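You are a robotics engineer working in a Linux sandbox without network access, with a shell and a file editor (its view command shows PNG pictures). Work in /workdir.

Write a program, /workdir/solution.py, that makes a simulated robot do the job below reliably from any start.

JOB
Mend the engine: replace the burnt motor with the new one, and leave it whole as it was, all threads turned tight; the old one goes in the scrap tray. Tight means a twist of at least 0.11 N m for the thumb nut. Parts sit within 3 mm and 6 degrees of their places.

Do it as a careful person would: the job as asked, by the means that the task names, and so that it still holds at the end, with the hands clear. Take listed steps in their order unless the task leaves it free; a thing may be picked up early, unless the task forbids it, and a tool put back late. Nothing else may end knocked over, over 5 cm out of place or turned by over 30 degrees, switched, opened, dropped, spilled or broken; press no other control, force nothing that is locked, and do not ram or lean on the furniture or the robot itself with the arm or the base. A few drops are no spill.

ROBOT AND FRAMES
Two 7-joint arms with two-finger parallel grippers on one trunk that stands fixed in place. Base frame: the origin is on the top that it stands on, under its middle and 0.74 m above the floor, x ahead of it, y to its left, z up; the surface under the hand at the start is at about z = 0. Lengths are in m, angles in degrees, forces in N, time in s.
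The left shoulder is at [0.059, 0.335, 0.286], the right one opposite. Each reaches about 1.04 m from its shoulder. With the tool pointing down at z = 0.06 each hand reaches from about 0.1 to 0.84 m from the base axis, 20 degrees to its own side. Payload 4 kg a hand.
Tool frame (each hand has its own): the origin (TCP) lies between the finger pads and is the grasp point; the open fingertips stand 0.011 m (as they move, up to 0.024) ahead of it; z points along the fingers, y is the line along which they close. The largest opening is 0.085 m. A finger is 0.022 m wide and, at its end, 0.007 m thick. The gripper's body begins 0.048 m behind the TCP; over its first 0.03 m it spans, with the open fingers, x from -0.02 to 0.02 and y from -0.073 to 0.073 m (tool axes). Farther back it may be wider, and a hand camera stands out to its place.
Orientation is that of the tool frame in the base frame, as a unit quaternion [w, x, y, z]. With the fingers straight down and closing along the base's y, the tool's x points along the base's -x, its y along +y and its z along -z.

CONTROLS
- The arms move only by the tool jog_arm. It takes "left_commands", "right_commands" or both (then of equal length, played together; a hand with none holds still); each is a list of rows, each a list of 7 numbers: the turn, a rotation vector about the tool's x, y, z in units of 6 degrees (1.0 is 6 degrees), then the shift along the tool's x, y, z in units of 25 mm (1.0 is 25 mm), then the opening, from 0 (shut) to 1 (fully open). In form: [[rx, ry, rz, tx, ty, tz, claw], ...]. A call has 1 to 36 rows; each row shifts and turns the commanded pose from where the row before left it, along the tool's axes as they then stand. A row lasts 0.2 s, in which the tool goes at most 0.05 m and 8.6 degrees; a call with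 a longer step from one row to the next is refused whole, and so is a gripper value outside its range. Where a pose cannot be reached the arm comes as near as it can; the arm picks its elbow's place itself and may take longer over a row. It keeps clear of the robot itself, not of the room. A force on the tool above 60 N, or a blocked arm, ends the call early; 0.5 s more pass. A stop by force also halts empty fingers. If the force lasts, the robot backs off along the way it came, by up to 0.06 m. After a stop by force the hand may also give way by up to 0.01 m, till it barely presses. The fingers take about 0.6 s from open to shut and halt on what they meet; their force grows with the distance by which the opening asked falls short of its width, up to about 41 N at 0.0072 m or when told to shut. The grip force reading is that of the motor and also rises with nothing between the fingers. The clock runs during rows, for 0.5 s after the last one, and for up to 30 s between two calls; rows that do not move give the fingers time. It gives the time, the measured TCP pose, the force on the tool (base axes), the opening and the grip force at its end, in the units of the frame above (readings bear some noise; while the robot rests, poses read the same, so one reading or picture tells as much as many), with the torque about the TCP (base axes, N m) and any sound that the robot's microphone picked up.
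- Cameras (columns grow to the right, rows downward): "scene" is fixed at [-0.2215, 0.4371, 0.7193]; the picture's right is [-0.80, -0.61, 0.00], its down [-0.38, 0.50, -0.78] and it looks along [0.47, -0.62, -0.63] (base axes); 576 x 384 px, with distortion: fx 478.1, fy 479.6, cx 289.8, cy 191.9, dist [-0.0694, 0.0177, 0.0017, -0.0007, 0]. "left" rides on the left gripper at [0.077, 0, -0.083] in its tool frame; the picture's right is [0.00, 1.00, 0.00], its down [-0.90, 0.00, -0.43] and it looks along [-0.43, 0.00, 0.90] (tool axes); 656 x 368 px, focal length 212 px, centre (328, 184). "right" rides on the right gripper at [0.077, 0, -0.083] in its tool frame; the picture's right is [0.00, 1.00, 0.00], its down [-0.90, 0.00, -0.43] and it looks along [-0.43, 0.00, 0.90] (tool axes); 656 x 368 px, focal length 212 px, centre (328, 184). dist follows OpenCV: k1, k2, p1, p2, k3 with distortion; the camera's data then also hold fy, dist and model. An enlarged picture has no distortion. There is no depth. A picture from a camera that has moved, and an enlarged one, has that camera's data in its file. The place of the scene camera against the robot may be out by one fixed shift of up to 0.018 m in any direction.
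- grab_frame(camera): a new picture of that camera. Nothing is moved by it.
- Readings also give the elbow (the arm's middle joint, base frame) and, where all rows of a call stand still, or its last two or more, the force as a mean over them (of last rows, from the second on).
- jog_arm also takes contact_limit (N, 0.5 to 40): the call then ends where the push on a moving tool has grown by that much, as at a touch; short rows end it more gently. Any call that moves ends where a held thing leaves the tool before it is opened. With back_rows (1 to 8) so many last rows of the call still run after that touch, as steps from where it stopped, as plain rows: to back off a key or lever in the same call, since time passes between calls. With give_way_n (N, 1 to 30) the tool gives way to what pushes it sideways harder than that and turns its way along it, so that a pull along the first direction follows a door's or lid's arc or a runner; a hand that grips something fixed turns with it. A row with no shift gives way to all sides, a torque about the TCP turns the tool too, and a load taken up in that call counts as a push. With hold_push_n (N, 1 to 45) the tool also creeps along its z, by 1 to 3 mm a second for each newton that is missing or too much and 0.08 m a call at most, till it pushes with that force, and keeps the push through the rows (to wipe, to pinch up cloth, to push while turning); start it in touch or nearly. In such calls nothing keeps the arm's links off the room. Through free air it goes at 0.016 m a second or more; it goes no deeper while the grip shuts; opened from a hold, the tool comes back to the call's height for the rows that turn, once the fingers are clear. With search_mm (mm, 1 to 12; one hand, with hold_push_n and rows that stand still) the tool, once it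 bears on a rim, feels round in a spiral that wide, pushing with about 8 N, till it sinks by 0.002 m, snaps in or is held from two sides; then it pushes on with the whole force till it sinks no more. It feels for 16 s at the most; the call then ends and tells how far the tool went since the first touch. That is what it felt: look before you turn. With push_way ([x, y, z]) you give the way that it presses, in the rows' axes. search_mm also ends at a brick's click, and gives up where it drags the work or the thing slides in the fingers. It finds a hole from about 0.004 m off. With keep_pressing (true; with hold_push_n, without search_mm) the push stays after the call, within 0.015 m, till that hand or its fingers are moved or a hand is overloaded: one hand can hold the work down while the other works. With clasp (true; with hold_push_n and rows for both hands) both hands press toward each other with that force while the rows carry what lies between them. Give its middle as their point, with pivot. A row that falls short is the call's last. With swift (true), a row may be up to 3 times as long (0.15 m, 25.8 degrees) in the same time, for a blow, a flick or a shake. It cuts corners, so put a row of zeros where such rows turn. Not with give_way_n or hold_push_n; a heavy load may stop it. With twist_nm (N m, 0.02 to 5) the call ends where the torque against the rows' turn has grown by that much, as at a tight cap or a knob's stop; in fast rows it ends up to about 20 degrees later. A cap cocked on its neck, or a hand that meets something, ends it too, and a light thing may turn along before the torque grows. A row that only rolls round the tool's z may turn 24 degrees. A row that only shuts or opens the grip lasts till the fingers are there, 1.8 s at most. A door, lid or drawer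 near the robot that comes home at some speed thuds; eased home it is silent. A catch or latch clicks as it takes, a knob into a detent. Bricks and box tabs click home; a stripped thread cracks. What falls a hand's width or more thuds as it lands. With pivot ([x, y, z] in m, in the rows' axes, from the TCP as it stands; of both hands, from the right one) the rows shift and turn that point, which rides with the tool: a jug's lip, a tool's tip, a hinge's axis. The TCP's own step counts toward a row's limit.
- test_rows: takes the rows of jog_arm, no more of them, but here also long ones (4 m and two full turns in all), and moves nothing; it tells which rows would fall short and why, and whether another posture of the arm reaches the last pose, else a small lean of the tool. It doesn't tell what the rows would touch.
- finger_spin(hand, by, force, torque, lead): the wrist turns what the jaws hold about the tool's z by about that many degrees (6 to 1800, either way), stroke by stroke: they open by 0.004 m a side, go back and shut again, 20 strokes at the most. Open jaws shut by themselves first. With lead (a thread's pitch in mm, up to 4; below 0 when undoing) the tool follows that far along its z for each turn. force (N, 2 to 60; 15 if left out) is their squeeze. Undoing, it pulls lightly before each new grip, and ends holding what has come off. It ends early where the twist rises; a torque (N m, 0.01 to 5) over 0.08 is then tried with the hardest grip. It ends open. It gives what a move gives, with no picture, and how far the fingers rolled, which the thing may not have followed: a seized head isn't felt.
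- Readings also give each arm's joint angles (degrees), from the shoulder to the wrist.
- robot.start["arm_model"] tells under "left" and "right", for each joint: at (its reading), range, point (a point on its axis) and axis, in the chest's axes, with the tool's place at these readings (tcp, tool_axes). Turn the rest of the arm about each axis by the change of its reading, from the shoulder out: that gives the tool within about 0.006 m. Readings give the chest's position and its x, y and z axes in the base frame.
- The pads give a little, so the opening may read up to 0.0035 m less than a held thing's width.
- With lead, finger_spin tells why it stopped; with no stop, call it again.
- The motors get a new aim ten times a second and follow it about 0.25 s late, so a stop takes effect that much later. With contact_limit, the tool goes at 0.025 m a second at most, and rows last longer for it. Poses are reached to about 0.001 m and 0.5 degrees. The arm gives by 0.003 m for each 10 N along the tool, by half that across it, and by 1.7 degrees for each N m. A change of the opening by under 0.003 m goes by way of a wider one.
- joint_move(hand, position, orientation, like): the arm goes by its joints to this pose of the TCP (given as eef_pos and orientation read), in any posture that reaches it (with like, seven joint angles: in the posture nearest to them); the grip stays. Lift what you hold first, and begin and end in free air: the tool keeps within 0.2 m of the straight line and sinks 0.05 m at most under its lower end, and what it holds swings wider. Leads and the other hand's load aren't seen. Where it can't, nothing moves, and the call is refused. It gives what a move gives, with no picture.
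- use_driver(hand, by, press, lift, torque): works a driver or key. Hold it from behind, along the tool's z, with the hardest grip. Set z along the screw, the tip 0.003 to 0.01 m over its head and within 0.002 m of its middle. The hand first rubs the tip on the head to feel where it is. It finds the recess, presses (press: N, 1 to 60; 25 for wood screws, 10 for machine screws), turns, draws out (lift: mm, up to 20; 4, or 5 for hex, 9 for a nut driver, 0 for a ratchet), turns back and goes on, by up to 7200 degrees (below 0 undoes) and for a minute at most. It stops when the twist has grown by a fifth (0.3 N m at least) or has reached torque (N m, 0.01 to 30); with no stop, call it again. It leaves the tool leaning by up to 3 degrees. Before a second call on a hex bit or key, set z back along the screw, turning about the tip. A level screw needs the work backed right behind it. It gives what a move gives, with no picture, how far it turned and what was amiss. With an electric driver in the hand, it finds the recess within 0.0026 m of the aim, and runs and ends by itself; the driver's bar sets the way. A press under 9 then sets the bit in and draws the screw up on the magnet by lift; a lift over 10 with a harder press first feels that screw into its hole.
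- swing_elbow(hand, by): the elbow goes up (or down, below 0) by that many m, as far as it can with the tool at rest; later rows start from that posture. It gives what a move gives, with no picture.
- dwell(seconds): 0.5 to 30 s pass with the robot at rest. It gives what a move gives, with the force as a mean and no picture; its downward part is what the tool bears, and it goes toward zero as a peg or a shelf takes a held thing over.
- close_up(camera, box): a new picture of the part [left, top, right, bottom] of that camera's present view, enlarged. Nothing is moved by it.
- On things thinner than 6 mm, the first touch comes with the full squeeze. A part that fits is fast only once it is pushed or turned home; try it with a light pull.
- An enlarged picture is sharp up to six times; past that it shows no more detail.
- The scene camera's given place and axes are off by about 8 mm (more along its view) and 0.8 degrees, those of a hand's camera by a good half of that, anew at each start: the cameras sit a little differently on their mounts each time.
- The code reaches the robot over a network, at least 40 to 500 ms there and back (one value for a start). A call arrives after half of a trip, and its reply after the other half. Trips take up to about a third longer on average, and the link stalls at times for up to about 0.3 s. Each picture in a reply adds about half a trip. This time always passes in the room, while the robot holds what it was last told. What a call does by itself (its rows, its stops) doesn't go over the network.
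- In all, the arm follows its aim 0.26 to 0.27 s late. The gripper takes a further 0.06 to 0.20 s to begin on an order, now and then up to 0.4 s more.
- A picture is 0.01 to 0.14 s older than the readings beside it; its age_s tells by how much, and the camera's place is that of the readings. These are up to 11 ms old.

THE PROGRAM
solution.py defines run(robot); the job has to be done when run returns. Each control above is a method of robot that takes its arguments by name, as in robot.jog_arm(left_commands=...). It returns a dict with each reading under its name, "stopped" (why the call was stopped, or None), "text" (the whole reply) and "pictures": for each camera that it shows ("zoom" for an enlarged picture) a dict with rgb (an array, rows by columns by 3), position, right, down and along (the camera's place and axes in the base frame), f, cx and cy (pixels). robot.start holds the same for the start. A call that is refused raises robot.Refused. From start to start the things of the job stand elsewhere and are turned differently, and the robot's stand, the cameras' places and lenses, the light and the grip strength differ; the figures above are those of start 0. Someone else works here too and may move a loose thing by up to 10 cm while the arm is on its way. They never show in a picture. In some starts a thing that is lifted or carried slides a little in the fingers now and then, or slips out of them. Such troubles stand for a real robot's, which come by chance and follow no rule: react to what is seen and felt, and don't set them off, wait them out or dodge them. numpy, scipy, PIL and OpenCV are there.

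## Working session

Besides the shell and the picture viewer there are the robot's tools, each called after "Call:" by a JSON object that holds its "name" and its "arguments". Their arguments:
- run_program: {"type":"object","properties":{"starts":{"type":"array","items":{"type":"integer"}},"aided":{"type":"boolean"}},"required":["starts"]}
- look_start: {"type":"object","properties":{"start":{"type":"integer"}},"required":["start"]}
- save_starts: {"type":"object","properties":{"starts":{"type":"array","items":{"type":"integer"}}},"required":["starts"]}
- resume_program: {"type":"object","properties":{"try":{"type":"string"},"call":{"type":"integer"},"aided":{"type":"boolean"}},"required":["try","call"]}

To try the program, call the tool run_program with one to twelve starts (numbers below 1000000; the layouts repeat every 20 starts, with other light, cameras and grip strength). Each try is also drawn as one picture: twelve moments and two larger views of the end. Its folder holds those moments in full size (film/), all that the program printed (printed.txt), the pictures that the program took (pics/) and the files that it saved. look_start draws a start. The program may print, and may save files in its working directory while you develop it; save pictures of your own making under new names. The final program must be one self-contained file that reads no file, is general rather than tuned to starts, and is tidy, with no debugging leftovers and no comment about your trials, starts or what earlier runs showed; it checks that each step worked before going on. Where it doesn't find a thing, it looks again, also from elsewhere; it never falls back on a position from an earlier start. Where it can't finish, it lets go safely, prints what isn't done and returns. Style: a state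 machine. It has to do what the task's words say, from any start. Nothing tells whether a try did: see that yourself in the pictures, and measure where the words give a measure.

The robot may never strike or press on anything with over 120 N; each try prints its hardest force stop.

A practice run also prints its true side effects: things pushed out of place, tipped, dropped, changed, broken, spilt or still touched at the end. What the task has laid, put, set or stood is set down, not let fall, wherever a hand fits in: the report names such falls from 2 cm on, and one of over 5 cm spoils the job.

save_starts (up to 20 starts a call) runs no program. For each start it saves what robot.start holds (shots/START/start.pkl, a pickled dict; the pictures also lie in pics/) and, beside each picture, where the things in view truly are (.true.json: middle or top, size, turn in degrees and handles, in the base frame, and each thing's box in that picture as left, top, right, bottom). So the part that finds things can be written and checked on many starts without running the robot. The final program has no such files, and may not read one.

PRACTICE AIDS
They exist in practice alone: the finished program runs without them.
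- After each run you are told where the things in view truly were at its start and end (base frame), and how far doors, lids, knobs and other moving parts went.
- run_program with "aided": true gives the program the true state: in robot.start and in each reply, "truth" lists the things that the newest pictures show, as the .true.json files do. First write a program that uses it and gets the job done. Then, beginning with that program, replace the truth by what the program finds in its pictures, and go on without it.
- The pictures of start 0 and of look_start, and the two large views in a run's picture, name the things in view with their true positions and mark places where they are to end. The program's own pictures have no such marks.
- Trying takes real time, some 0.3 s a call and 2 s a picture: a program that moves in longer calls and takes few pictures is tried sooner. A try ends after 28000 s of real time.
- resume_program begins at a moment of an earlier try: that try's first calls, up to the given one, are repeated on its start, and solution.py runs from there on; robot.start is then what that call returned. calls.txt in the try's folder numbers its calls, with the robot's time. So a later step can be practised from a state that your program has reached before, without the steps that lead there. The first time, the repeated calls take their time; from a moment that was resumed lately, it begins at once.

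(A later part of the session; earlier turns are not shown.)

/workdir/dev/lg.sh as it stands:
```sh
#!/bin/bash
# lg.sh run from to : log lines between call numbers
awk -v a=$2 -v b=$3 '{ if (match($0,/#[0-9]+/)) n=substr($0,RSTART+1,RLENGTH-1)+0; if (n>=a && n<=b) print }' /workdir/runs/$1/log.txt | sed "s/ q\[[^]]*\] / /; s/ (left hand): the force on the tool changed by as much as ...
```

```bash
cd /workdir && dev/lg.sh 022_start40 805 900 190 | head -130
```

```text
 #805 1535.2 l 3r w85 at [176.5 68.7 193.5] [ 0.3 -0.1 -0.1] f[0.5, -0.4, 0.0] tz-0.03 o85.3 
 #809 1537.0 l 3r w85 at [178.1 -30.5 192.8] [ 0.3 0.1 -0.2] f[0.7, 0.0, -0.6] tz0.01 o85.3 
 FIT confirm chassis pics [806, 810] n 76 marks [0.81, 0.77, 0.67] [176.4 51.7 62.8] yaw -90.0 tilt 0.3 | ERR [-0.6 -0.3 0.8] true yaw -90.0 tilt 0
 FIT confirm rear nut pics [806, 810] n 26 marks [0.56, 0.56, 0.14] [176.4 68.9 114.6] yaw -90.2 tilt 0.3 | ERR [-0.6 -0.1 0.6] true yaw 118.0 tilt 0
PICK front nut #810 t 1537.0
 #812 1540.5 l 10r w85 at [150. 54.4 281.3] [-72.2 -0.2 0.3] f[-0.2, -0.3, 0.2] tz0.01 o85.3 
 #813 1548.0 JOINT_MOVE [0.1503, 0.0544, 0.2809] [35.0, 0.8, -36.2, 111.0, 0.1, 68.3, 0.7] None
 #816 1552.2 l 16r w38 at [468.3 378. 110.9] [-90.2 -0.4 0.2] f[0.6, 0.6, 0.4] tz-0.02 o37.7 
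 FIT confirm front nut pics [817] n 110 marks [0.73, 0.73, 0.73] [467.9 380.5 8. ] yaw -89.7 tilt 0.1 | ERR [-1.1 0.5 -0. ] true yaw 71.0 tilt 0
 #818 1556.5 l 17r w38 {cl: 6} at [468.9 382.7 26.3] [-89.5 0.1 -0.2] f[0.5, 0.3, -0.4] tz0.01 o37.7 
 #819 1557.3 l 1r w38 at [468.3 380.1 26.9] [-90.2 -0. -0.2] f[0.4, -1.1, 0.1] tz0.02 o37.7 
 #820 1558.3 l 1r w0 at [468.3 380.4 27. ] [-90.2 -0. -0.2] f[0.9, 0.6, -0.4] tz0.01 o21.6 
 #821 1559.5 l 3r w0 {cl: 7} at [468.4 380.3 42.4] [-90.2 -0. -0.3] f[0.2, 0.5, -0.5] tz0.0 o21.6 
 HOLD 0.022 True [ 0.1 0. 27. ] [ 0. 0. -0.]
FIT front nut #821 t 1559.5
 #823 1566.1 l 27r w0 at [216.3 56.4 164.6] [79.9 0.1 0.1] f[-0.1, 0.0, 0.2] tz0.0 o0.0 stop 26 : the held thing left the tool; heard: thud
!! FIT, front nut: the hand did not get there (stop 26 : the held thing left the tool; the commanded pose is now the measured one)
RECOVER front nut #823 t 1566.1
 #824 1566.9 l 1r w0 at [216.9 57.5 164.7] [79.9 0.2 -0. ] f[0.0, -0.8, 0.8] tz-0.02 o0.0 
 #825 1569.3 l 9r w0 {cl: 7} at [217.2 56.8 210.7] [79.9 0.2 -0. ] f[0.0, 0.0, 0.2] tz-0.02 o0.0 
FIND front nut #825 t 1569.3
 #828 1570.6 l 2r w85 at [268.2 58.3 238.8] [-269.7 -0.2 -0. ] f[0.3, 0.8, 0.0] tz-0.03 o85.4 
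 FIT locate front nut pics [829] n 368460 marks [0.56, 0.54, 0.53, 0.47] [180.9 71.8 130.4] yaw -47.6 tilt 180.0 | ERR [ 3.9 2.8 16.4] true yaw 118.0 tilt 0
 FIT locate front nut pics [829] n 4 marks [0.84, 0.66] [175.9 68.1 113.3] yaw -89.8 tilt 2.0 | ERR [-1.1 -0.9 -0.7] true yaw 118.0 tilt 0
 FIT locate front nut pics [829] n 4 marks [0.0] [176.4 -27.1 118.2] yaw -89.8 tilt 0.3 | ERR [ -0.6 -96.1 4.2] true yaw 118.0 tilt 0
 #832 1575.1 l 2r w85 at [225. 67.6 225.1] [-269.8 0. -0.2] f[-0.4, -0.8, -0.9] tz0.03 o85.4 
 #836 1581.0 l 24r w85 at [225.2 69.1 221.3] [-89.7 0.1 0.1] f[-0.2, -0.6, 0.4] tz0.01 o85.4 
 FIT locate front nut pics [833, 837] n 6570 marks [0.57, 0.55, 0.34, 0.22] [176.8 68.8 120.8] yaw 11.8 tilt 179.7 | ERR [-0.2 -0.2 6.8] true yaw 118.0 tilt 0
 FIT locate front nut pics [833, 837] n 4 marks [0.58, 0.58] [176.9 68.8 114.8] yaw -90.4 tilt 0.3 | ERR [-0.1 -0.2 0.8] true yaw 118.0 tilt 0
MEASURE front nut #837 t 1581.0
 #840 1583.2 l 2r w85 at [226.3 20.1 193. ] [-89.7 0.3 0. ] f[-0.4, 0.2, 0.4] tz-0.01 o85.4 
 #844 1584.8 l 3r w85 at [126. 19.4 196.2] [-89.8 0.1 -0.1] f[-0.2, -0.2, 0.0] tz-0.02 o85.4 
 #845 1585.6 l 1r w85 at [125.9 21.6 193.1] [-89.8 -0.4 0.1] f[-0.7, -0.2, 0.8] tz0.02 o85.4 
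 FIT confirm chassis pics [841, 846] n 76 marks [0.63, 0.22, 0.21] [176.2 51.6 62.9] yaw -90.1 tilt 0.3 | ERR [-0.8 -0.4 0.9] true yaw -90.0 tilt 0
 FIT confirm front nut pics [841, 846] n 26 marks [0.46, 0.21, 0.21] [176.3 68.6 114.2] yaw -90.8 tilt 1.0 | ERR [-0.7 -0.4 0.2] true yaw 118.0 tilt 0
PICK front nut #846 t 1585.6
 #849 1587.8 l 3r w38 at [177.1 71.4 177.3] [-90.9 -1. 0.3] f[0.2, 1.0, 0.1] tz0.0 o37.3 
 FIT confirm front nut pics [850] n 110 marks [0.46, 0.41, 0.41] [176.5 68.9 114.2] yaw -90.6 tilt 1.1 | ERR [-0.5 -0.1 0.2] true yaw 118.0 tilt 0
 #851 1590.5 l 9r w38 {cl: 6} at [177.6 67.6 130.8] [-90.4 -0.8 0.2] f[0.8, 0.1, 0.1] tz0.0 o37.3 
 #852 1591.3 l 1r w38 at [175.7 68.8 133. ] [-90.4 -1.4 0.2] f[-0.3, -0.2, 0.1] tz0.03 o37.3 
 #853 1592.1 l 1r w38 at [176.6 70.1 132.5] [-90.7 -1. 0.2] f[0.2, 0.3, 0.8] tz0.02 o37.3 
 #854 1593.3 l 1r w0 at [177. 70.1 132.5] [-90.6 -1.1 0.2] f[2.0, 0.3, 0.7] tz0.04 o22.2 
 #855 1594.3 l 6r w0 {cl: 7} at [176.9 70.1 133.2] [-90.6 -1.1 0.2] f[0.4, -0.1, 2.1] tz0.05 o22.2 stop 2 C
!! PICK, front nut: the hand did not rise (stop 2 C
 HOLD 0.022 True [-0.9 0. 26.3] [ 0. 0. -0.]
RECOVER front nut #855 t 1594.3
 #856 1595.2 l 1r w0 at [176.9 70.1 133.1] [-90.6 -1.1 0.2] f[-0.2, 0.4, 1.8] tz0.07 o22.2 
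 #857 1596.2 l 6r w0 {cl: 7} at [176.6 70.7 134.5] [-90.6 -1.1 0.2] f[1.2, 2.2, 3.5] tz0.02 o22.2 stop 2 C
!! RECOVER, front nut: the hand did not rise (stop 2 C
RECOVER front nut #857 t 1596.2
 #858 1597.0 l 1r w0 at [176.6 70.7 134.5] [-90.6 -1.1 0.2] f[0.6, 1.8, 3.5] tz0.01 o22.2 
 #859 1598.2 l 6r w0 {cl: 7} at [176.7 70.7 134.4] [-90.6 -1.1 0.2] f[1.1, 1.5, -0.8] tz0.0 o22.2 stop 2 C
!! RECOVER, front nut: the hand did not rise (stop 2 C
RECOVER front nut #859 t 1598.2
 #860 1599.0 l 1r w0 at [176.7 70.7 134.4] [-90.6 -1.1 0.2] f[0.0, 1.0, 0.1] tz0.03 o22.2 
 #861 1600.0 l 6r w0 {cl: 7} at [176.6 70.7 134. ] [-90.6 -1. 0.2] f[1.2, 1.8, -0.1] tz0.0 o22.2 stop 2 C
!! RECOVER, front nut: the hand did not rise (stop 2 C
RECOVER front nut #861 t 1600.0
 #862 1600.8 l 1r w0 at [176.5 70.6 133.8] [-90.6 -1. 0.2] f[0.6, 1.7, 0.0] tz0.01 o22.2 
 #863 1601.8 l 6r w0 {cl: 7} at [176.6 70.7 134. ] [-90.6 -1.1 0.2] f[0.3, 1.9, -0.6] tz0.01 o22.2 stop 2 C
!! RECOVER, front nut: the hand did not rise (stop 2 C
RECOVER front nut #863 t 1601.8
 #864 1602.6 l 1r w0 at [176.5 70.7 133.9] [-90.6 -1.1 0.2] f[1.0, 0.5, -0.4] tz0.01 o22.2 
 #865 1603.7 l 6r w0 {cl: 7} at [176.8 71.5 134.8] [-90.6 -0.9 0.2] f[1.2, 2.7, 2.4] tz0.04 o22.2 stop 2 C
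!! RECOVER, front nut: the hand did not rise (stop 2 C
RECOVER front nut #865 t 1603.7
 #866 1604.5 l 1r w0 at [176.8 71.5 134.8] [-90.6 -0.9 0.2] f[0.2, 2.0, 1.5] tz0.01 o22.2 
 #867 1605.6 l 6r w0 {cl: 7} at [176.8 71.6 134.8] [-90.6 -1. 0.2] f[0.2, 1.7, 0.5] tz0.01 o22.2 stop 2 C
!! RECOVER, front nut: the hand did not rise (stop 2 C
RECOVER front nut #867 t 1605.6
 #868 1606.4 l 1r w0 at [176.8 71.5 134.8] [-90.6 -1. 0.2] f[0.0, 2.6, 0.6] tz0.02 o22.2 
 #869 1607.4 l 6r w0 {cl: 7} at [176.6 71. 134.1] [-90.6 -1. 0.2] f[0.3, 1.0, -2.0] tz-0.02 o22.2 stop 2 C
!! RECOVER, front nut: the hand did not rise (stop 2 C
RECOVER front nut #869 t 1607.4
 #870 1608.2 l 1r w0 at [176.5 70.9 134.1] [-90.6 -1. 0.2] f[0.9, 2.2, -2.3] tz0.01 o22.2 
 #871 1609.3 l 6r w0 {cl: 7} at [176.7 70.7 133.9] [-90.6 -1.1 0.2] f[0.1, 1.0, -1.3] tz0.02 o22.2 stop 2 C
!! RECOVER, front nut: the hand did not rise (stop 2 C
RECOVER front nut #871 t 1609.3
 #872 1610.1 l 1r w0 at [176.7 70.7 133.9] [-90.6 -1.1 0.2] f[1.2, 0.3, 0.3] tz0.01 o22.2 
 #873 1611.1 l 6r w0 {cl: 7} at [176.8 70.6 133.9] [-90.6 -1.1 0.2] f[-0.1, 1.2, 0.9] tz0.0 o22.2 stop 2 C
!! RECOVER, front nut: the hand did not rise (stop 2 C
RECOVER front nut #873 t 1611.1
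 #874 1611.9 l 1r w0 at [176.8 70.6 133.9] [-90.6 -1.1 0.2] f[0.6, -0.1, -1.5] tz0.0 o22.2 
 #875 1613.0 l 6r w0 {cl: 7} at [176.8 71.5 134.7] [-90.6 -0.9 0.2] f[-0.3, 2.8, 2.6] tz0.01 o22.2 stop 2 C
!! RECOVER, front nut: the hand did not rise (stop 2 C
RECOVER front nut #875 t 1613.0
 #876 1613.8 l 1r w0 at [176.8 71.5 134.7] [-90.6 -0.9 0.2] f[-1.5, 2.0, 2.3] tz0.0 o22.2 
 #877 1614.8 l 6r w0 {cl: 7} at [176.9 71.6 134.8] [-90.6 -0.8 0.2] f[-0.1, 3.8, 0.4] tz0.04 o22.2 stop 2 C
!! RECOVER, front nut: the hand did not rise (stop 2 C
RECOVER front nut #877 t 1614.8
 #878 1615.7 l 1r w0 at [176.9 71.6 134.8] [-90.6 -0.8 0.2] f[0.4, 3.4, -0.4] tz0.01 o22.2 
 #879 1616.7 l 6r w0 {cl: 7} at [176.5 70.8 134.2] [-90.6 -1. 0.2] f[-0.4, 0.0, -5.0] tz0.01 o22.2 stop 2 C
!! RECOVER, front nut: the hand did not rise (stop 2 C
RECOVER front nut #879 t 1616.7
 #880 1617.5 l 1r w0 at [176.6 70.8 134.2] [-90.6 -1. 0.2] f[-0.4, -0.2, -3.2] tz-0.01 o22.2 
 #881 1618.6 l 6r w0 {cl: 7} at [176.4 70.9 134.3] [-90.6 -0.9 0.2] f[1.3, 1.5, -0.5] tz-0.01 o22.2 stop 2 C
!! RECOVER, front nut: the hand did not rise (stop 2 C
RECOVER front nut #881 t 1618.6
 #882 1619.7 l 6r w0 {cl: 7} at [176.4 70.8 134.1] [-90.6 -0.7 0.1] f[1.0, 0.4, -0.5] tz0.0 o22.2 stop 2 C
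!! the hand did not rise (stop 2 C
 #883 1620.7 l 6r w0 {cl: 7} at [176.5 71.6 135.1] [-90.6 -0.8 0.2] f[0.4, 3.4, 2.6] tz0.02 o22.2 stop 2 C
!! the hand did not rise (stop 2 C
 #884 1621.8 l 34r w0 {cl: 5} at [176.5 71.5 135.1] [-90.6 -0.7 0.2] f[1.2, 2.3, 0.4] tz-0.03 o22.2 stop 2 C
 #885 1622.8 l 1r w38 at [176.3 70.6 134.8] [-90.6 -0.8 0.2] f[0.5, -0.1, -0.2] tz0.0 o38.9 
 #886 1623.8 l 1r w55 at [176.3 70.7 134.8] [-90.6 -0.7 0.2] f[1.0, 0.0, -1.1] tz-0.01 o54.4 
 #887 1629.2 l 24r w55 {cl: 7} at [177.2 69.8 251.5] [-90.6 -0.8 0.2] f[0.1, 0.0, 0.2] tz-0.01 o54.9 
!! Not done: the front nut is not known to be fitted.
END 1629.2
```

```bash
cd /workdir && dev/lg.sh 022_start55 395 760 175 | grep -v "^ #.* 1r w31\|^ #.* 1r w15" | head -190
```

```text
 #395 863.7 l 1r w0 at [179.2 -28.2 149.4] [-91.6 -0.4 -0.2] f[-0.1, -0.2, 1.0] tz-0.04 o29.9 
 #396 864.8 l 1r w0 at [178.4 -27. 149.3] [-91.1 -0.4 -0.2] f[-0.3, -0.8, 0.6] tz-0.03 o29.9 
 #397 868.5 l 13r w0 {cl: 5} at [178.4 -27.4 115.5] [-91.1 -0.5 -0.2] f[0.6, -0.8, 0.5] tz-0.02 o29.9 stop 13 C
 #398 869.8 l 1r w46 at [178.4 -27.4 115.5] [-91.1 -0.5 -0.2] f[-1.0, -0.5, 0.4] tz0.01 o46.0 
MEASURE circuit board #398 t 869.8
 #399 871.3 l 3r w46 {cl: 7} at [178.7 -26.7 130.4] [-91.1 -0.5 -0.2] f[0.2, 1.1, 0.1] tz0.0 o46.0 
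 #402 874.0 l 3r w85 at [129.2 -27.5 194.1] [-89.9 -0. 0.3] f[0.5, 0.5, -1.0] tz0.02 o84.5 
 #406 877.2 l 3r w85 at [229.8 -28.1 192.5] [-89.9 0.1 0.2] f[0.8, -0.3, -0.1] tz-0.02 o84.5 
 FIT confirm chassis pics [403, 407] n 76 marks [0.65, 0.65, 0.65] [179.6 3. 62.5] yaw -91.3 tilt 0.4 | ERR [0.6 0. 0.5] true yaw -91.0 tilt 0
 FIT confirm circuit board pics [403, 407] n 76 marks [0.74, 0.74, 0.31] [178.7 -26.8 92.3] yaw -91.1 tilt 0.9 | ERR [0.7 0.2 0.3] true yaw -91.0 tilt 0
PICK body #407 t 877.2
 #410 885.2 l 21r w58 at [616. 421.1 135. ] [-89.8 -0. 0.2] f[0.8, -0.1, 0.0] tz-0.01 o58.0 
 FIT confirm body pics [411] n 328 marks [0.86, 0.86, 0.44] [615.6 423.4 42.5] yaw -90.0 tilt 0.0 | ERR [ 0.6 -0.6 0.5] true yaw -90.0 tilt 0
 #412 889.8 l 15r w58 {cl: 6} at [616.2 420.6 60.3] [-90. -0.2 -0.4] f[0.4, -0.2, -1.0] tz0.02 o58.0 
 #413 890.9 l 1r w58 at [616.4 422. 61. ] [-90. 0.1 -0.1] f[-0.8, -0.5, -0.1] tz-0.03 o58.0 
 #414 892.1 l 1r w58 at [615.5 421.2 60.6] [-90. 0.1 -0.1] f[0.2, -0.2, 0.2] tz-0.02 o58.0 
 #415 894.1 l 1r w0 at [615.3 421.1 60.8] [-90. 0.1 -0.1] f[0.4, -0.2, 0.2] tz0.02 o41.9 
 #416 895.6 l 3r w0 {cl: 7} at [615. 421.7 75.7] [-89.9 -0.1 -0.1] f[0.5, 0.1, -1.9] tz0.0 o41.9 
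 FIT seatings body pics [417] n 1 marks [0.78] [615.1 424.1 57.4] yaw -89.9 tilt 0.1 | ERR [0.1 0.1 0.4] true yaw -90.0 tilt 0
 FIT seatings body pics [417] n 1431 marks [0.81, 0.81, 0.81] [615.2 425. 56.6] yaw -89.9 tilt 0.4 | ERR [ 0.2 1. -0.4] true yaw -90.0 tilt 0
 HELD body stayed True ready True | was [615. 424. 57.4] yaw -89.9 tilt 0.1 | ERR [0. 0. 0.4] true yaw -90.0 tilt 0 | now ERR [0.1 0.1 0.4] true 
 HOLD 0.042 True [-30.6 -0.1 60.3] [-0.1 0. -0. ]
FIT body #417 t 895.6
 #419 902.4 l 21r w0 at [176.7 3.5 189.1] [-91.3 -0.4 0.2] f[0.3, 0.2, -2.4] tz-0.01 o41.9 
 FIT seatings body pics [420] n 1 marks [0.83] [177. 6.8 170.8] yaw -91.1 tilt 0.5 | ERR [-0. 0.8 -0.2] true yaw -91.0 tilt 1
 FIT seatings body pics [420] n 1431 marks [0.87, 0.87, 0.87] [177.3 6.8 170.9] yaw -91.3 tilt 0.7 | ERR [ 0.3 0.8 -0.1] true yaw -91.0 tilt 1
 HELD body stayed True ready True | was [176.8 5.8 170.8] yaw -91.2 tilt 0.4 | ERR [-0.2 -0.2 -0.2] true yaw -91.0 tilt 1 | now ERR [ 0.3 0.8 -0.1] tr
 #421 904.6 l 2r w0 {cl: 5} at [180.2 2.4 180.8] [-91.3 -0.1 0.1] f[0.0, -0.8, -2.9] tz0.02 o41.9 
 #422 905.8 l 1r w0 at [178.8 1.6 179.4] [-91.5 -0.4 -0.7] f[0.4, 0.1, -2.3] tz0.02 o41.9 
 #423 912.2 l 27r w0 {cl: 5} at [179.4 1.5 104.1] [-91.6 -0.1 -0.4] f[0.3, 0.3, -1.6] tz0.03 o41.9 stop 27 C
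 #424 913.5 l 1r w58 at [179.6 1.3 104.2] [-91.6 -0.2 -0.5] f[-0.2, -0.7, -0.2] tz-0.01 o58.1 
MEASURE body #424 t 913.5
 #425 915.9 l 7r w58 {cl: 7} at [179.8 1.6 138.9] [-91.6 -0.2 -0.5] f[0.8, 0.7, -0.1] tz0.0 o58.1 
 #428 918.3 l 3r w85 at [228.4 -27.9 193.2] [-90.1 0.1 -0.1] f[-0.3, -0.5, -0.2] tz0.01 o85.2 
 #432 921.2 l 3r w85 at [128.4 -27.2 192.5] [-90.2 -0. -0.3] f[0.1, 0.3, -0.4] tz0.01 o85.2 
 FIT confirm chassis pics [429, 433] n 76 marks [0.61, 0.61, 0.18] [179.5 3. 62.5] yaw -91.2 tilt 0.4 | ERR [0.5 0. 0.5] true yaw -91.0 tilt 0
 FIT confirm body pics [429, 433] n 76 marks [0.78, 0.78, 0.78] [180.1 4.5 85. ] yaw -91.7 tilt 0.1 | ERR [0.1 0.5 0. ] true yaw -92.0 tilt 0
PICK rear nut #433 t 921.2
 #436 930.4 l 25r w38 at [417. 330.2 108.7] [-269.5 -0.2 0.4] f[-0.3, -0.3, 0.3] tz-0.01 o37.6 
 #437 931.5 l 1r w38 at [419.7 328.1 111.9] [89.8 -0. -0.2] f[-0.3, -1.5, 0.2] tz0.0 o37.6 
 FIT confirm rear nut pics [438] n 110 marks [0.8, 0.8, 0.8] [419.6 328.8 7.9] yaw 90.0 tilt 0.1 | ERR [ 0.6 -0.2 -0.1] true yaw 112.0 tilt 0
 #439 936.8 l 18r w38 {cl: 6} at [419.8 328.6 25.6] [-269.7 0.4 0.4] f[0.2, -0.6, 0.3] tz0.02 o37.6 
 #440 938.3 l 1r w0 at [419.8 328.6 25.6] [-269.8 0.4 0.2] f[-0.5, 0.3, -0.7] tz-0.01 o0.1 
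 #441 939.6 l 1r w38 at [419.8 328.6 25.6] [-269.8 0.4 0.4] f[0.2, -0.5, 0.3] tz-0.01 o37.9 
!! PICK, rear nut: the fingers did not close on it
RECOVER rear nut #441 t 939.6
 #442 940.7 l 1r w38 at [419.8 328.6 25.6] [-269.8 0.4 0.2] f[0.0, -0.7, -0.6] tz0.01 o37.9 
 #443 945.0 l 17r w38 {cl: 7} at [420.4 327.7 111. ] [-269.7 0.4 0.2] f[-0.1, -0.1, -0.3] tz0.01 o37.9 
FIND rear nut #443 t 945.0
 #446 947.7 l 4r w85 at [468.6 328.3 240.4] [89.8 0.2 -0.3] f[-0.1, 0.0, -0.9] tz-0.01 o85.3 
 FIT locate rear nut pics [447] n 60300 marks [0.89, 0.89, 0.89, 0.88] [469.1 334.1 23.9] yaw 11.9 tilt 0.0 | ERR [ 0.1 4.1 15.9] true yaw 114.0 tilt 0
 #450 951.7 l 4r w85 at [419.5 334.1 132.2] [89.8 0. -0. ] f[0.2, -0.1, 0.2] tz0.01 o85.3 
 #454 954.6 l 3r w85 at [518.5 334.3 135.2] [-269.7 -0.3 0.5] f[0.5, 0.2, -0.6] tz0.0 o85.3 
 FIT locate rear nut pics [451, 455] n 6570 marks [0.77, 0.76, 0.76, 0.75] [469.1 330.5 14.1] yaw 12.9 tilt 178.3 | ERR [0.1 0.5 6.1] true yaw 114.0 tilt 0
PICK rear nut #455 t 954.6
 #458 959.3 l 7r w38 at [454.9 394.1 92.1] [-257.5 -37.3 -8.7] f[-0.2, 0.1, 0.0] tz0.02 o38.5 
 FIT confirm rear nut pics [459] n 110 marks [0.81, 0.81, 0.14] [469.2 331.1 14.2] yaw 12.9 tilt 178.4 | ERR [0.2 1.1 6.2] true yaw 114.0 tilt 0
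 #460 964.3 l 17r w38 {cl: 6} at [466.6 342.8 25.8] [-257.1 -37.3 -8.8] f[0.2, -0.8, 0.2] tz-0.03 o38.5 
 #461 965.8 l 1r w0 at [466.4 343.1 25.9] [-257.1 -37.3 -8.8] f[0.5, -0.3, 0.1] tz-0.02 o21.5 
 #462 968.1 l 7r w0 {cl: 7} at [466.6 342.8 60.8] [-257.1 -37.3 -8.8] f[-0.4, -0.4, -1.2] tz0.02 o21.5 
 HOLD 0.022 False [ 0. -12.6 -3.4] [ 90. 140. 0.]
LAY_ASIDE rear nut #462 t 968.1
 #465 974.0 l 14r w0 at [360.6 423.5 57.9] [-269.8 50.1 -0.2] f[0.7, 0.4, -0.3] tz0.01 o21.5 
 FIT seatings rear nut pics [466] n 1 marks [0.3] [360.7 434.7 45. ] yaw 0.0 tilt 89.9 | ERR [ 0.7 -6.3 1. ] true yaw 172.0 tilt 88
 FIT seatings rear nut pics [466] n 1431 marks [0.43, 0.39, 0.26] [360.8 433.7 48.7] yaw 0.0 tilt 90.5 | ERR [ 0.8 -7.3 4.7] true yaw 172.0 tilt 88
 HELD rear nut stayed False ready False | was [360.7 434.9 45.3] yaw 0.0 tilt 89.9 | ERR [ 0.7 -6.1 1.3] true yaw 172.0 tilt 88 | now ERR [ 0.8 -7.3 4.7] tr
LAY_ASIDE rear nut #466 t 974.0
 #467 978.5 SWING [0.3606, 0.4234, 0.0577] [37.2, 48.2, 16.1, 128.8, 53.9, 41.8, -166.9] [0.3124, 0.1436, 0.5643] None
 #470 982.5 l 1r w0 at [374. 438.3 55.6] [89.9 50.5 0.2] f[0.2, -0.3, -0.8] tz-0.04 o21.5 
 FIT seatings rear nut pics [471] n 1 marks [0.42] [374.1 449. 46.9] yaw 0.0 tilt 90.1 | ERR [ 0.1 -7. 4.9] true yaw 174.0 tilt 89
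 FIT seatings rear nut pics [471] n 1431 marks [0.44, 0.42, 0.25] [374.2 448.8 47.7] yaw 0.0 tilt 90.1 | ERR [ 0.2 -7.2 5.7] true yaw 174.0 tilt 89
 HELD rear nut stayed True ready False | was [374.1 448.6 46.5] yaw 0.0 tilt 90.1 | ERR [ 0.1 -7.4 4.5] true yaw 174.0 tilt 89 | now ERR [ 0.1 -7. 4.9] tr
 #472 985.6 l 7r w0 {cl: 5} at [374.8 439.9 24.9] [-269.8 50.7 0.1] f[0.5, -0.3, -0.5] tz0.02 o21.5 
 #473 987.1 l 9r w0 {cl: 4} at [375. 439.4 24.4] [-269.9 50.8 -0. ] f[0.2, -0.3, 1.2] tz-0.01 o21.5 stop 3 C
 #474 988.3 l 1r w37 at [374.9 439.5 24.4] [-269.8 50.7 0.1] f[0.1, -0.7, 0.3] tz0.0 o37.5 
 #475 992.6 l 17r w37 {cl: 7} at [374.3 373.3 77.8] [-269.8 50.7 -0. ] f[0.9, 0.1, 0.6] tz-0.01 o37.5 
 FIT confirm rear nut pics [476] n 110 marks [0.5, 0.5, 0.5] [375.2 451.5 10.9] yaw 0.1 tilt 90.0 | ERR [ 0.2 -5.5 -0.1] true yaw -180.0 tilt 90
PICK rear nut #476 t 992.6
 #479 998.0 l 13r w38 at [375.6 523.1 93. ] [ 89.8 -39.7 -0.3] f[0.1, 0.3, 0.4] tz0.04 o37.5 
 FIT confirm rear nut pics [480] n 110 marks [0.55, 0.55, 0.55] [375.5 450.9 10.9] yaw 0.3 tilt 90.1 | ERR [ 0.5 -6.1 -0.1] true yaw -180.0 tilt 90
 #481 1003.2 l 18r w38 {cl: 6} at [375.4 467. 26.1] [-269.5 -40.1 -0.1] f[-0.1, 0.0, -0.3] tz0.02 o37.5 
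 #482 1004.2 l 1r w38 at [375.8 467.2 27.5] [-269.5 -40.1 -0.1] f[0.1, 0.0, 0.5] tz0.02 o37.5 
 #483 1005.8 l 1r w0 at [375.8 467.2 27.2] [-269.5 -40.1 -0.1] f[-0.1, 0.8, -1.0] tz0.02 o20.9 
 #484 1007.3 l 3r w0 {cl: 7} at [375.6 467.3 43. ] [-269.5 -40.1 -0.1] f[0.4, -0.6, 0.3] tz0.0 o20.9 
 HOLD 0.022 False [ 0. -16.3 24.3] [90. 50. 0.]
LAY_ASIDE rear nut #484 t 1007.3
 #487 1014.9 l 27r w0 at [525.5 316.1 58.9] [-90. -49.9 -0. ] f[0.9, -0.9, -0.1] tz-0.08 o20.9 
 FIT seatings rear nut pics [488] n 1 marks [0.6] [525.5 300. 42.3] yaw 180.0 tilt 0.2 | ERR [ 0.5 0. -5.7] true yaw 76.0 tilt 180
 FIT seatings rear nut pics [488] n 1431 marks [0.62, 0.61, 0.57] [525.4 297.5 37. ] yaw 180.0 tilt 7.1 | ERR [ 0.4 -2.5 -11. ] true yaw 76.0 tilt 180
 HELD rear nut stayed True ready False | was [525.5 299.8 42.6] yaw 180.0 tilt 0.1 | ERR [ 0.5 -0.2 -5.4] true yaw 76.0 tilt 180 | now ERR [ 0.5 0. -5.7] tr
 #489 1017.8 l 6r w0 {cl: 5} at [523.1 314.8 30.8] [-89.8 -49.9 -0.1] f[0.6, 0.8, -0.3] tz0.03 o20.9 
 #490 1020.1 l 10r w0 {cl: 4} at [524.6 315.4 23.9] [-90. -50.3 -0.3] f[-0.3, -0.4, 1.2] tz0.0 o20.9 stop 7 C
 #491 1021.4 l 1r w37 at [524.6 315.4 23.8] [-90. -50.3 -0.3] f[0.0, 0.0, 0.0] tz-0.01 o37.2 
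 #492 1025.9 l 17r w37 {cl: 7} at [524.4 381.5 77.6] [-90. -50.3 -0.4] f[0.1, 0.3, 0.5] tz-0.03 o37.7 
 FIT confirm rear nut pics [493] n 110 marks [0.45, 0.44, 0.43] [528.1 301.7 7.9] yaw 179.9 tilt 0.0 | ERR [ 1.1 3.7 -0.1] true yaw 74.0 tilt 180
PICK rear nut #493 t 1025.9
 #494 1030.3 SWING [0.5244, 0.3802, 0.0777] [-35.8, 56.5, -6.5, 85.0, -38.1, 73.2, 143.8] [0.34, 0.5399, 0.5206] None
 #497 1039.3 l 36r w38 at [526.9 307.7 108.3] [-228.8 -3.8 -0. ] f[0.2, 0.1, 0.1] tz0.02 o37.2 
 #498 1041.0 l 4r w38 at [529.6 301.6 111.3] [-210.1 -0. -0.1] f[0.1, 0.9, 0.2] tz0.03 o37.6 
 FIT confirm rear nut pics [499] n 110 marks [0.6, 0.6, 0.6] [526.4 299.3 7.8] yaw -179.6 tilt 0.1 | ERR [-0.6 1.3 -0.2] true yaw 74.0 tilt 180
 #500 1046.2 l 18r w38 {cl: 6} at [525.2 299.9 26.1] [-209.7 0. 0.1] f[-0.5, -0.8, 0.1] tz-0.01 o37.1 
 #501 1047.3 l 1r w38 at [525.9 298.8 26.5] [-209.7 0. 0.1] f[0.0, 0.1, 0.8] tz-0.03 o37.1 
 #502 1048.8 l 1r w0 at [526.1 298.9 26.5] [-209.7 0. 0.1] f[0.1, -0.1, 0.0] tz0.01 o21.3 
 #503 1050.3 l 3r w0 {cl: 7} at [526.2 298.5 41.9] [-209.8 0. -0. ] f[-0.1, 0.2, 0.2] tz-0.03 o21.3 
 #504 1052.8 SWING [0.5263, 0.299, 0.0418] [18.6, 42.7, 22.9, 102.2, -24.1, 40.1, -132.6] [0.3338, 0.2468, 0.5946] None
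 HOLD 0.022 True [ 0.1 -0.1 26.7] [-30. 0. -0.]
FIT rear nut #504 t 1052.8
 #506 1059.4 l 23r w0 at [181.3 19. 156.4] [-258.6 -0.3 0.5] f[-0.4, 0.0, -0.5] tz0.01 o21.3 
 FIT seatings rear nut pics [507] n 1 marks [0.27] [180.9 20.2 137.7] yaw 131.4 tilt 0.6 | ERR [-1.1 2.2 -0.3] true yaw 25.0 tilt 179
 FIT seatings rear nut pics [507] n 1431 marks [0.3, 0.22, 0.19] [183.5 7.8 124.9] yaw 133.8 tilt 24.5 | ERR [ 1.5 -10.2 -13.1] true yaw 25.0 tilt 179
 HELD rear nut stayed True ready True | was [181.1 18.8 137.7] yaw 131.4 tilt 0.6 | ERR [-0.9 0.8 -0.3] true yaw 25.0 tilt 179 | now ERR [-1.1 2.2 -0.3] tr
 #508 1061.5 l 2r w0 {cl: 5} at [179.9 18.7 146.7] [-258.4 -0.4 -0.3] f[-0.9, -0.1, 0.4] tz0.01 o21.3 
 #509 1063.3 l 5r w0 {cl: 5} at [180.4 18.8 141.3] [-258.4 -0.3 -0.2] f[-0.8, 1.0, 0.0] tz0.02 o21.3 stop 5 C
 #510 1069.1 l 2r w0 {hp: 8, 'search_mm': 3} at [179.1 22.4 132.3] [-258.4 -0.6 -0.2] f[0.1, -0.6, 0.8] tz-0.01 o21.3 stop 2 : it sank and bears again, or is held from two sid
 #511 1079.6 l 23r w0 {tw: 0.08, hp: 3} at [178.9 22.3 132.3] [-238.5 -0.5 -0.1] f[0.0, -0.5, 3.1] tz0.02 o21.3 
SCREW_DOWN rear nut #511 t 1079.6
 #513 1087.0 l 16r w31 at [178.8 21.4 131.1] [-258.6 -0.8 -0.2] f[-0.2, -0.4, 0.1] tz-0.05 o31.6 
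 #516 1099.6 l 23r w15 {tw: 0.08, hp: 3} at [180. 20.8 133.9] [-239.3 0.1 0.2] f[-0.2, -0.7, 3.5] tz0.0 o21.2 
 #518 1107.1 l 16r w31 at [179.6 20.9 133.4] [-258.6 0.2 0. ] f[0.0, -0.6, 0.6] tz-0.02 o30.6 
 #521 1115.9 l 23r w15 {tw: 0.08} at [180.5 20.2 135.3] [-238.8 -0.1 0.3] f[-0.2, -0.9, -0.1] tz0.01 o21.5 
 #523 1123.3 l 16r w31 at [180.3 19.9 135.3] [-258.6 0.1 -0.2] f[-1.4, 0.1, 0.4] tz0.0 o31.1 
 #525 1131.0 l 23r w15 {tw: 0.08} at [180.3 20.1 135. ] [-238.9 -0.1 -0.1] f[-0.6, 0.1, -0.4] tz0.02 o21.6 
 #527 1138.0 l 16r w31 at [180.5 20. 135.3] [-258.7 0.1 -0.4] f[0.0, -0.8, 0.3] tz0.01 o30.6 
 #530 1146.4 l 23r w15 {tw: 0.08} at [180.3 20.7 134.6] [-239.2 -0.2 0.6] f[-1.2, 0.2, -0.5] tz-0.04 o22.0 
 #532 1153.6 l 16r w31 at [179.5 20.7 134.2] [-257.9 -0.3 0.4] f[-0.3, 0.7, -0.7] tz0.01 o31.5 
 #535 1162.3 l 23r w15 {tw: 0.08} at [179.8 20.8 133.2] [-239.2 0.3 0.2] f[-0.5, 0.3, 0.4] tz0.0 o21.8 
 #537 1169.2 l 16r w31 at [179.7 20.1 133.1] [-258.8 0.4 -0. ] f[-0.4, 0.9, -0.1] tz-0.02 o30.7 
 #539 1176.9 l 23r w15 {tw: 0.08} at [180.1 20.4 133.1] [-239.2 0.1 0.2] f[0.0, 1.3, 0.0] tz0.03 o21.4 
 #541 1184.4 l 16r w31 at [179.4 19.9 133.6] [-258.3 0.2 -0.1] f[-0.5, -0.3, -0.5] tz0.0 o30.7 
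 #544 1192.8 l 23r w15 {tw: 0.08} at [180.2 20.7 131.9] [-239.3 -0.1 0.2] f[-0.3, -0.3, 1.3] tz0.0 o22.0 
 #546 1199.9 l 16r w31 at [179.4 20.8 131.8] [-258.1 0. -0. ] f[-0.1, 0.2, 0.2] tz-0.03 o30.8 
 #549 1208.2 l 23r w15 {tw: 0.08} at [180.3 20.6 132.8] [-239.3 -0.2 0.4] f[0.1, -0.1, 0.0] tz0.04 o22.0 
 #551 1215.5 l 16r w31 at [180.3 20.7 132.6] [-258.4 0. -0. ] f[0.6, 0.0, -0.4] tz-0.01 o30.8 
 #553 1223.0 l 23r w15 {tw: 0.08} at [180.3 20.8 132.2] [-238.6 -0.1 0.2] f[-0.9, -1.2, -0.5] tz0.0 o21.2 
!! The rear nut does not come down.
UNSCREW rear nut #553 t 1223.0
 #558 1234.3 l 17r w15 at [179.9 20.2 137.3] [-258.9 0.2 -0.1] f[-0.5, 0.7, 0.2] tz-0.04 o21.4 
 #559 1236.0 l 1r w0 at [179.7 20.1 137.3] [-258.8 0.3 -0.2] f[-0.4, 0.1, -0.4] tz-0.01 o21.4 
 #560 1238.2 l 7r w0 {cl: 3.5} at [179.8 20.3 144.7] [-258.8 0.3 -0.2] f[0.0, -0.5, -0.3] tz0.0 o21.4 
 #561 1239.5 l 2r w0 {cl: 7} at [180.4 20.3 155.1] [-258.8 0.3 -0.2] f[0.9, 1.0, -0.2] tz-0.02 o21.4 
 #562 1242.3 SWING [0.1808, 0.0201, 0.155] [102.4, 18.5, 42.5, 121.2, -16.9, 46.3, -150.7] [0.0379, 0.1945, 0.6848] None
FIT rear nut #562 t 1242.3
 #564 1243.8 l 1r w0 at [179.2 20.4 155.9] [-258.3 -0. 0.2] f[-0.1, 0.1, 0.3] tz-0.01 o21.4 
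 FIT seatings rear nut pics [565] n 1 marks [0.13] [179.3 19.1 137.5] yaw 101.7 tilt 0.5 | ERR [ 0.3 -0.9 4.5] true yaw -123.0 tilt 180
 FIT seatings rear nut pics [565] n 1431 marks [0.3, 0.28, 0.25] [179.2 21.9 130.4] yaw 101.7 tilt 3.3 | ERR [ 0.2 1.9 -2.6] true yaw -123.0 tilt 180
 HELD rear nut stayed False ready False | was [179.1 20.3 137.5] yaw 101.7 tilt 0.5 | ERR [0.1 0.3 4.5] true yaw -123.0 tilt 180 | now ERR [ 0.3 -0.9 4.5] tr
LAY_ASIDE rear nut #565 t 1243.8
 #568 1250.3 l 15r w0 at [421. 330.3 59.5] [89.8 -0.1 -0.4] f[0.1, 0.5, -1.0] tz-0.04 o21.4 
 FIT seatings rear nut pics [569] n 1 marks [0.12] [421. 328.8 41.1] yaw 89.8 tilt 0.3 | ERR [ 0. -1.2 5.1] true yaw -135.0 tilt 180
 FIT seatings rear nut pics [569] n 1431 marks [0.32, 0.29, 0.23] [421.5 322.9 26.5] yaw 90.3 tilt 29.8 | ERR [ 0.5 -7.1 -9.5] true yaw -135.0 tilt 180
 HELD rear nut stayed True ready False | was [421. 329. 41.1] yaw 89.8 tilt 0.3 | ERR [ 0. -1. 5.1] true yaw -135.0 tilt 180 | now ERR [ 0. -1.2 5.1] tr
 #570 1253.3 l 6r w0 {cl: 5} at [419.7 330.5 33.2] [-270. 0. -0.5] f[-0.4, 1.1, -0.6] tz0.02 o21.4 
 #571 1254.9 l 10r w0 {cl: 4} at [420.3 330.3 31. ] [-270. -0.1 -0.6] f[0.1, -0.7, 0.7] tz0.0 o21.4 stop 4 C
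 #572 1256.2 l 1r w37 at [420.4 330.2 31. ] [89.8 0.2 -0.1] f[0.6, -0.1, 0.1] tz0.01 o37.1 
 #573 1260.5 l 17r w37 {cl: 7} at [419. 329.6 116.2] [89.8 0.3 -0.2] f[-0.1, -0.2, 0.2] tz0.07 o37.1 
 FIT confirm rear nut pics [574] n 110 marks [0.53, 0.49, 0.28] [420.8 331.5 7.9] yaw 90.3 tilt 0.0 | ERR [ 0.8 1.5 -0.1] true yaw -135.0 tilt 180
MEASURE rear nut #574 t 1260.5
 #575 1263.1 SWING [0.4195, 0.3301, 0.1162] [19.4, 24.1, 25.5, 119.6, -15.6, 39.4, -73.7] [0.226, 0.2775, 0.6686] None
 #578 1268.0 l 15r w85 at [230.1 -28.7 191.8] [-269.8 0.4 -0.1] f[0.6, -0.2, -0.7] tz-0.02 o85.3 
 #582 1275.5 l 25r w85 at [228. -28.3 195. ] [-90. -0.3 0.2] f[0.1, -0.3, -0.5] tz0.02 o85.3 
 FIT confirm chassis pics [579, 583] n 76 marks [0.56, 0.3, 0.22] [179.5 3.3 62.5] yaw -91.0 tilt 0.4 | ERR [0.5 0.3 0.5] true yaw -91.0 tilt 0
PICK rear nut #583 t 1275.5
 #586 1284.4 l 28r w38 at [419.7 332.8 110. ] [-269.7 -0.2 -0.1] f[-0.3, 0.1, 0.8] tz0.02 o37.6 
 FIT confirm rear nut pics [587] n 110 marks [0.52, 0.52, 0.43] [420.8 331.9 7.8] yaw 90.5 tilt 0.0 | ERR [ 0.8 1.9 -0.2] true yaw -135.0 tilt 180
 #588 1289.4 l 17r w38 {cl: 6} at [421.8 332.3 27.1] [-269.2 -0.3 -0.2] f[0.3, 0.3, -0.2] tz0.0 o37.6 
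 #589 1290.5 l 1r w38 at [421.3 331.6 26.7] [-269.7 0.4 0.2] f[0.0, -0.4, 0.3] tz0.01 o37.6 
 #590 1292.0 l 1r w0 at [421.5 331.6 26.7] [-269.7 0.4 0.2] f[0.4, 0.1, -0.4] tz0.06 o20.8 
 #591 1293.5 l 3r w0 {cl: 7} at [420.9 331.9 41.5] [-269.7 0.4 0.2] f[1.3, -0.8, 0.4] tz-0.03 o20.8 
 HOLD 0.022 True [-0.3 0. 26.9] [ 0. 0. -0.]
FIT rear nut #591 t 1293.5
 #593 1296.7 l 15r w0 at [275.6 242.9 196.7] [-262.9 -0. -0.6] f[0.0, 0.6, 0.0] tz0.01 o0.3 stop 9 : the held thing left the tool; heard: thud
!! FIT, rear nut: the hand did not get there (stop 9 : the held thing left the tool; the commanded pose is now the measured one)
RECOVER rear nut #593 t 1296.7
 #594 1297.8 l 1r w0 at [276.1 243. 196.4] [-262.9 0. -0.5] f[-0.2, 0.6, -0.1] tz0.02 o0.3 
 #595 1300.5 l 9r w0 {cl: 7} at [275.8 243.3 241.8] [-262.9 -0. -0.6] f[-0.2, -0.7, 0.6] tz0.04 o0.3 
FIND rear nut #595 t 1300.5
 #598 1302.6 l 2r w85 at [226.1 243.8 239.1] [-270. 0.1 -0.4] f[-0.3, 0.5, -0.3] tz-0.02 o85.0 
 FIT locate rear nut pics [599] n 220500 marks [0.9, 0.9, 0.9, 0.9] [390.2 370. 8. ] yaw 143.9 tilt 0.0 | ERR [ 1.2 0. -0. ] true yaw 114.0 tilt 0
 #602 1308.3 l 6r w85 at [339.7 369. 117.6] [89.8 -0.1 0.6] f[-0.2, 0.1, -0.4] tz0.01 o85.0 
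 #606 1311.2 l 3r w85 at [441.1 370.4 118. ] [-269.5 0.2 -0.1] f[0.5, -0.7, 0.0] tz-0.01 o85.0 
 FIT locate rear nut pics [603, 607] n 6570 marks [0.79, 0.79, 0.79, 0.79] [389.7 370.1 8.4] yaw -23.5 tilt 1.4 | ERR [0.7 0.1 0.4] true yaw 114.0 tilt 0
MEASURE rear nut #607 t 1311.2
 #610 1317.7 l 16r w85 at [225. -27.1 193.6] [-270. 0.3 -0.2] f[0.8, 0.4, -0.2] tz0.0 o85.0 
 #611 1318.8 l 1r w85 at [229.8 -26.2 194.2] [-270. -0.3 0.2] f[0.2, 0.1, 0.7] tz-0.03 o85.0 
 #615 1326.1 l 25r w85 at [229.5 -27.7 194.3] [-90.2 -0.3 0. ] f[0.6, -0.3, -0.3] tz0.04 o85.0 
 FIT confirm chassis pics [612, 616] n 76 marks [0.52, 0.52, 0.2] [179.6 3.3 62.4] yaw -90.9 tilt 0.3 | ERR [0.6 0.3 0.4] true yaw -91.0 tilt 0
PICK rear nut #616 t 1326.1
 #619 1332.1 l 14r w38 at [389.4 370. 111.7] [-23.2 0.2 -0. ] f[-0.7, 0.4, -0.2] tz-0.01 o38.4 
 FIT confirm rear nut pics [620] n 110 marks [0.79, 0.79, 0.79] [389.8 369.8 8.1] yaw -23.4 tilt 0.1 | ERR [ 0.8 -0.2 0.1] true yaw 114.0 tilt 0
 #621 1337.5 l 18r w38 {cl: 6} at [389.5 369.9 27.1] [-23.4 0.3 -0.1] f[0.7, 0.2, -0.1] tz0.0 o38.4 
```

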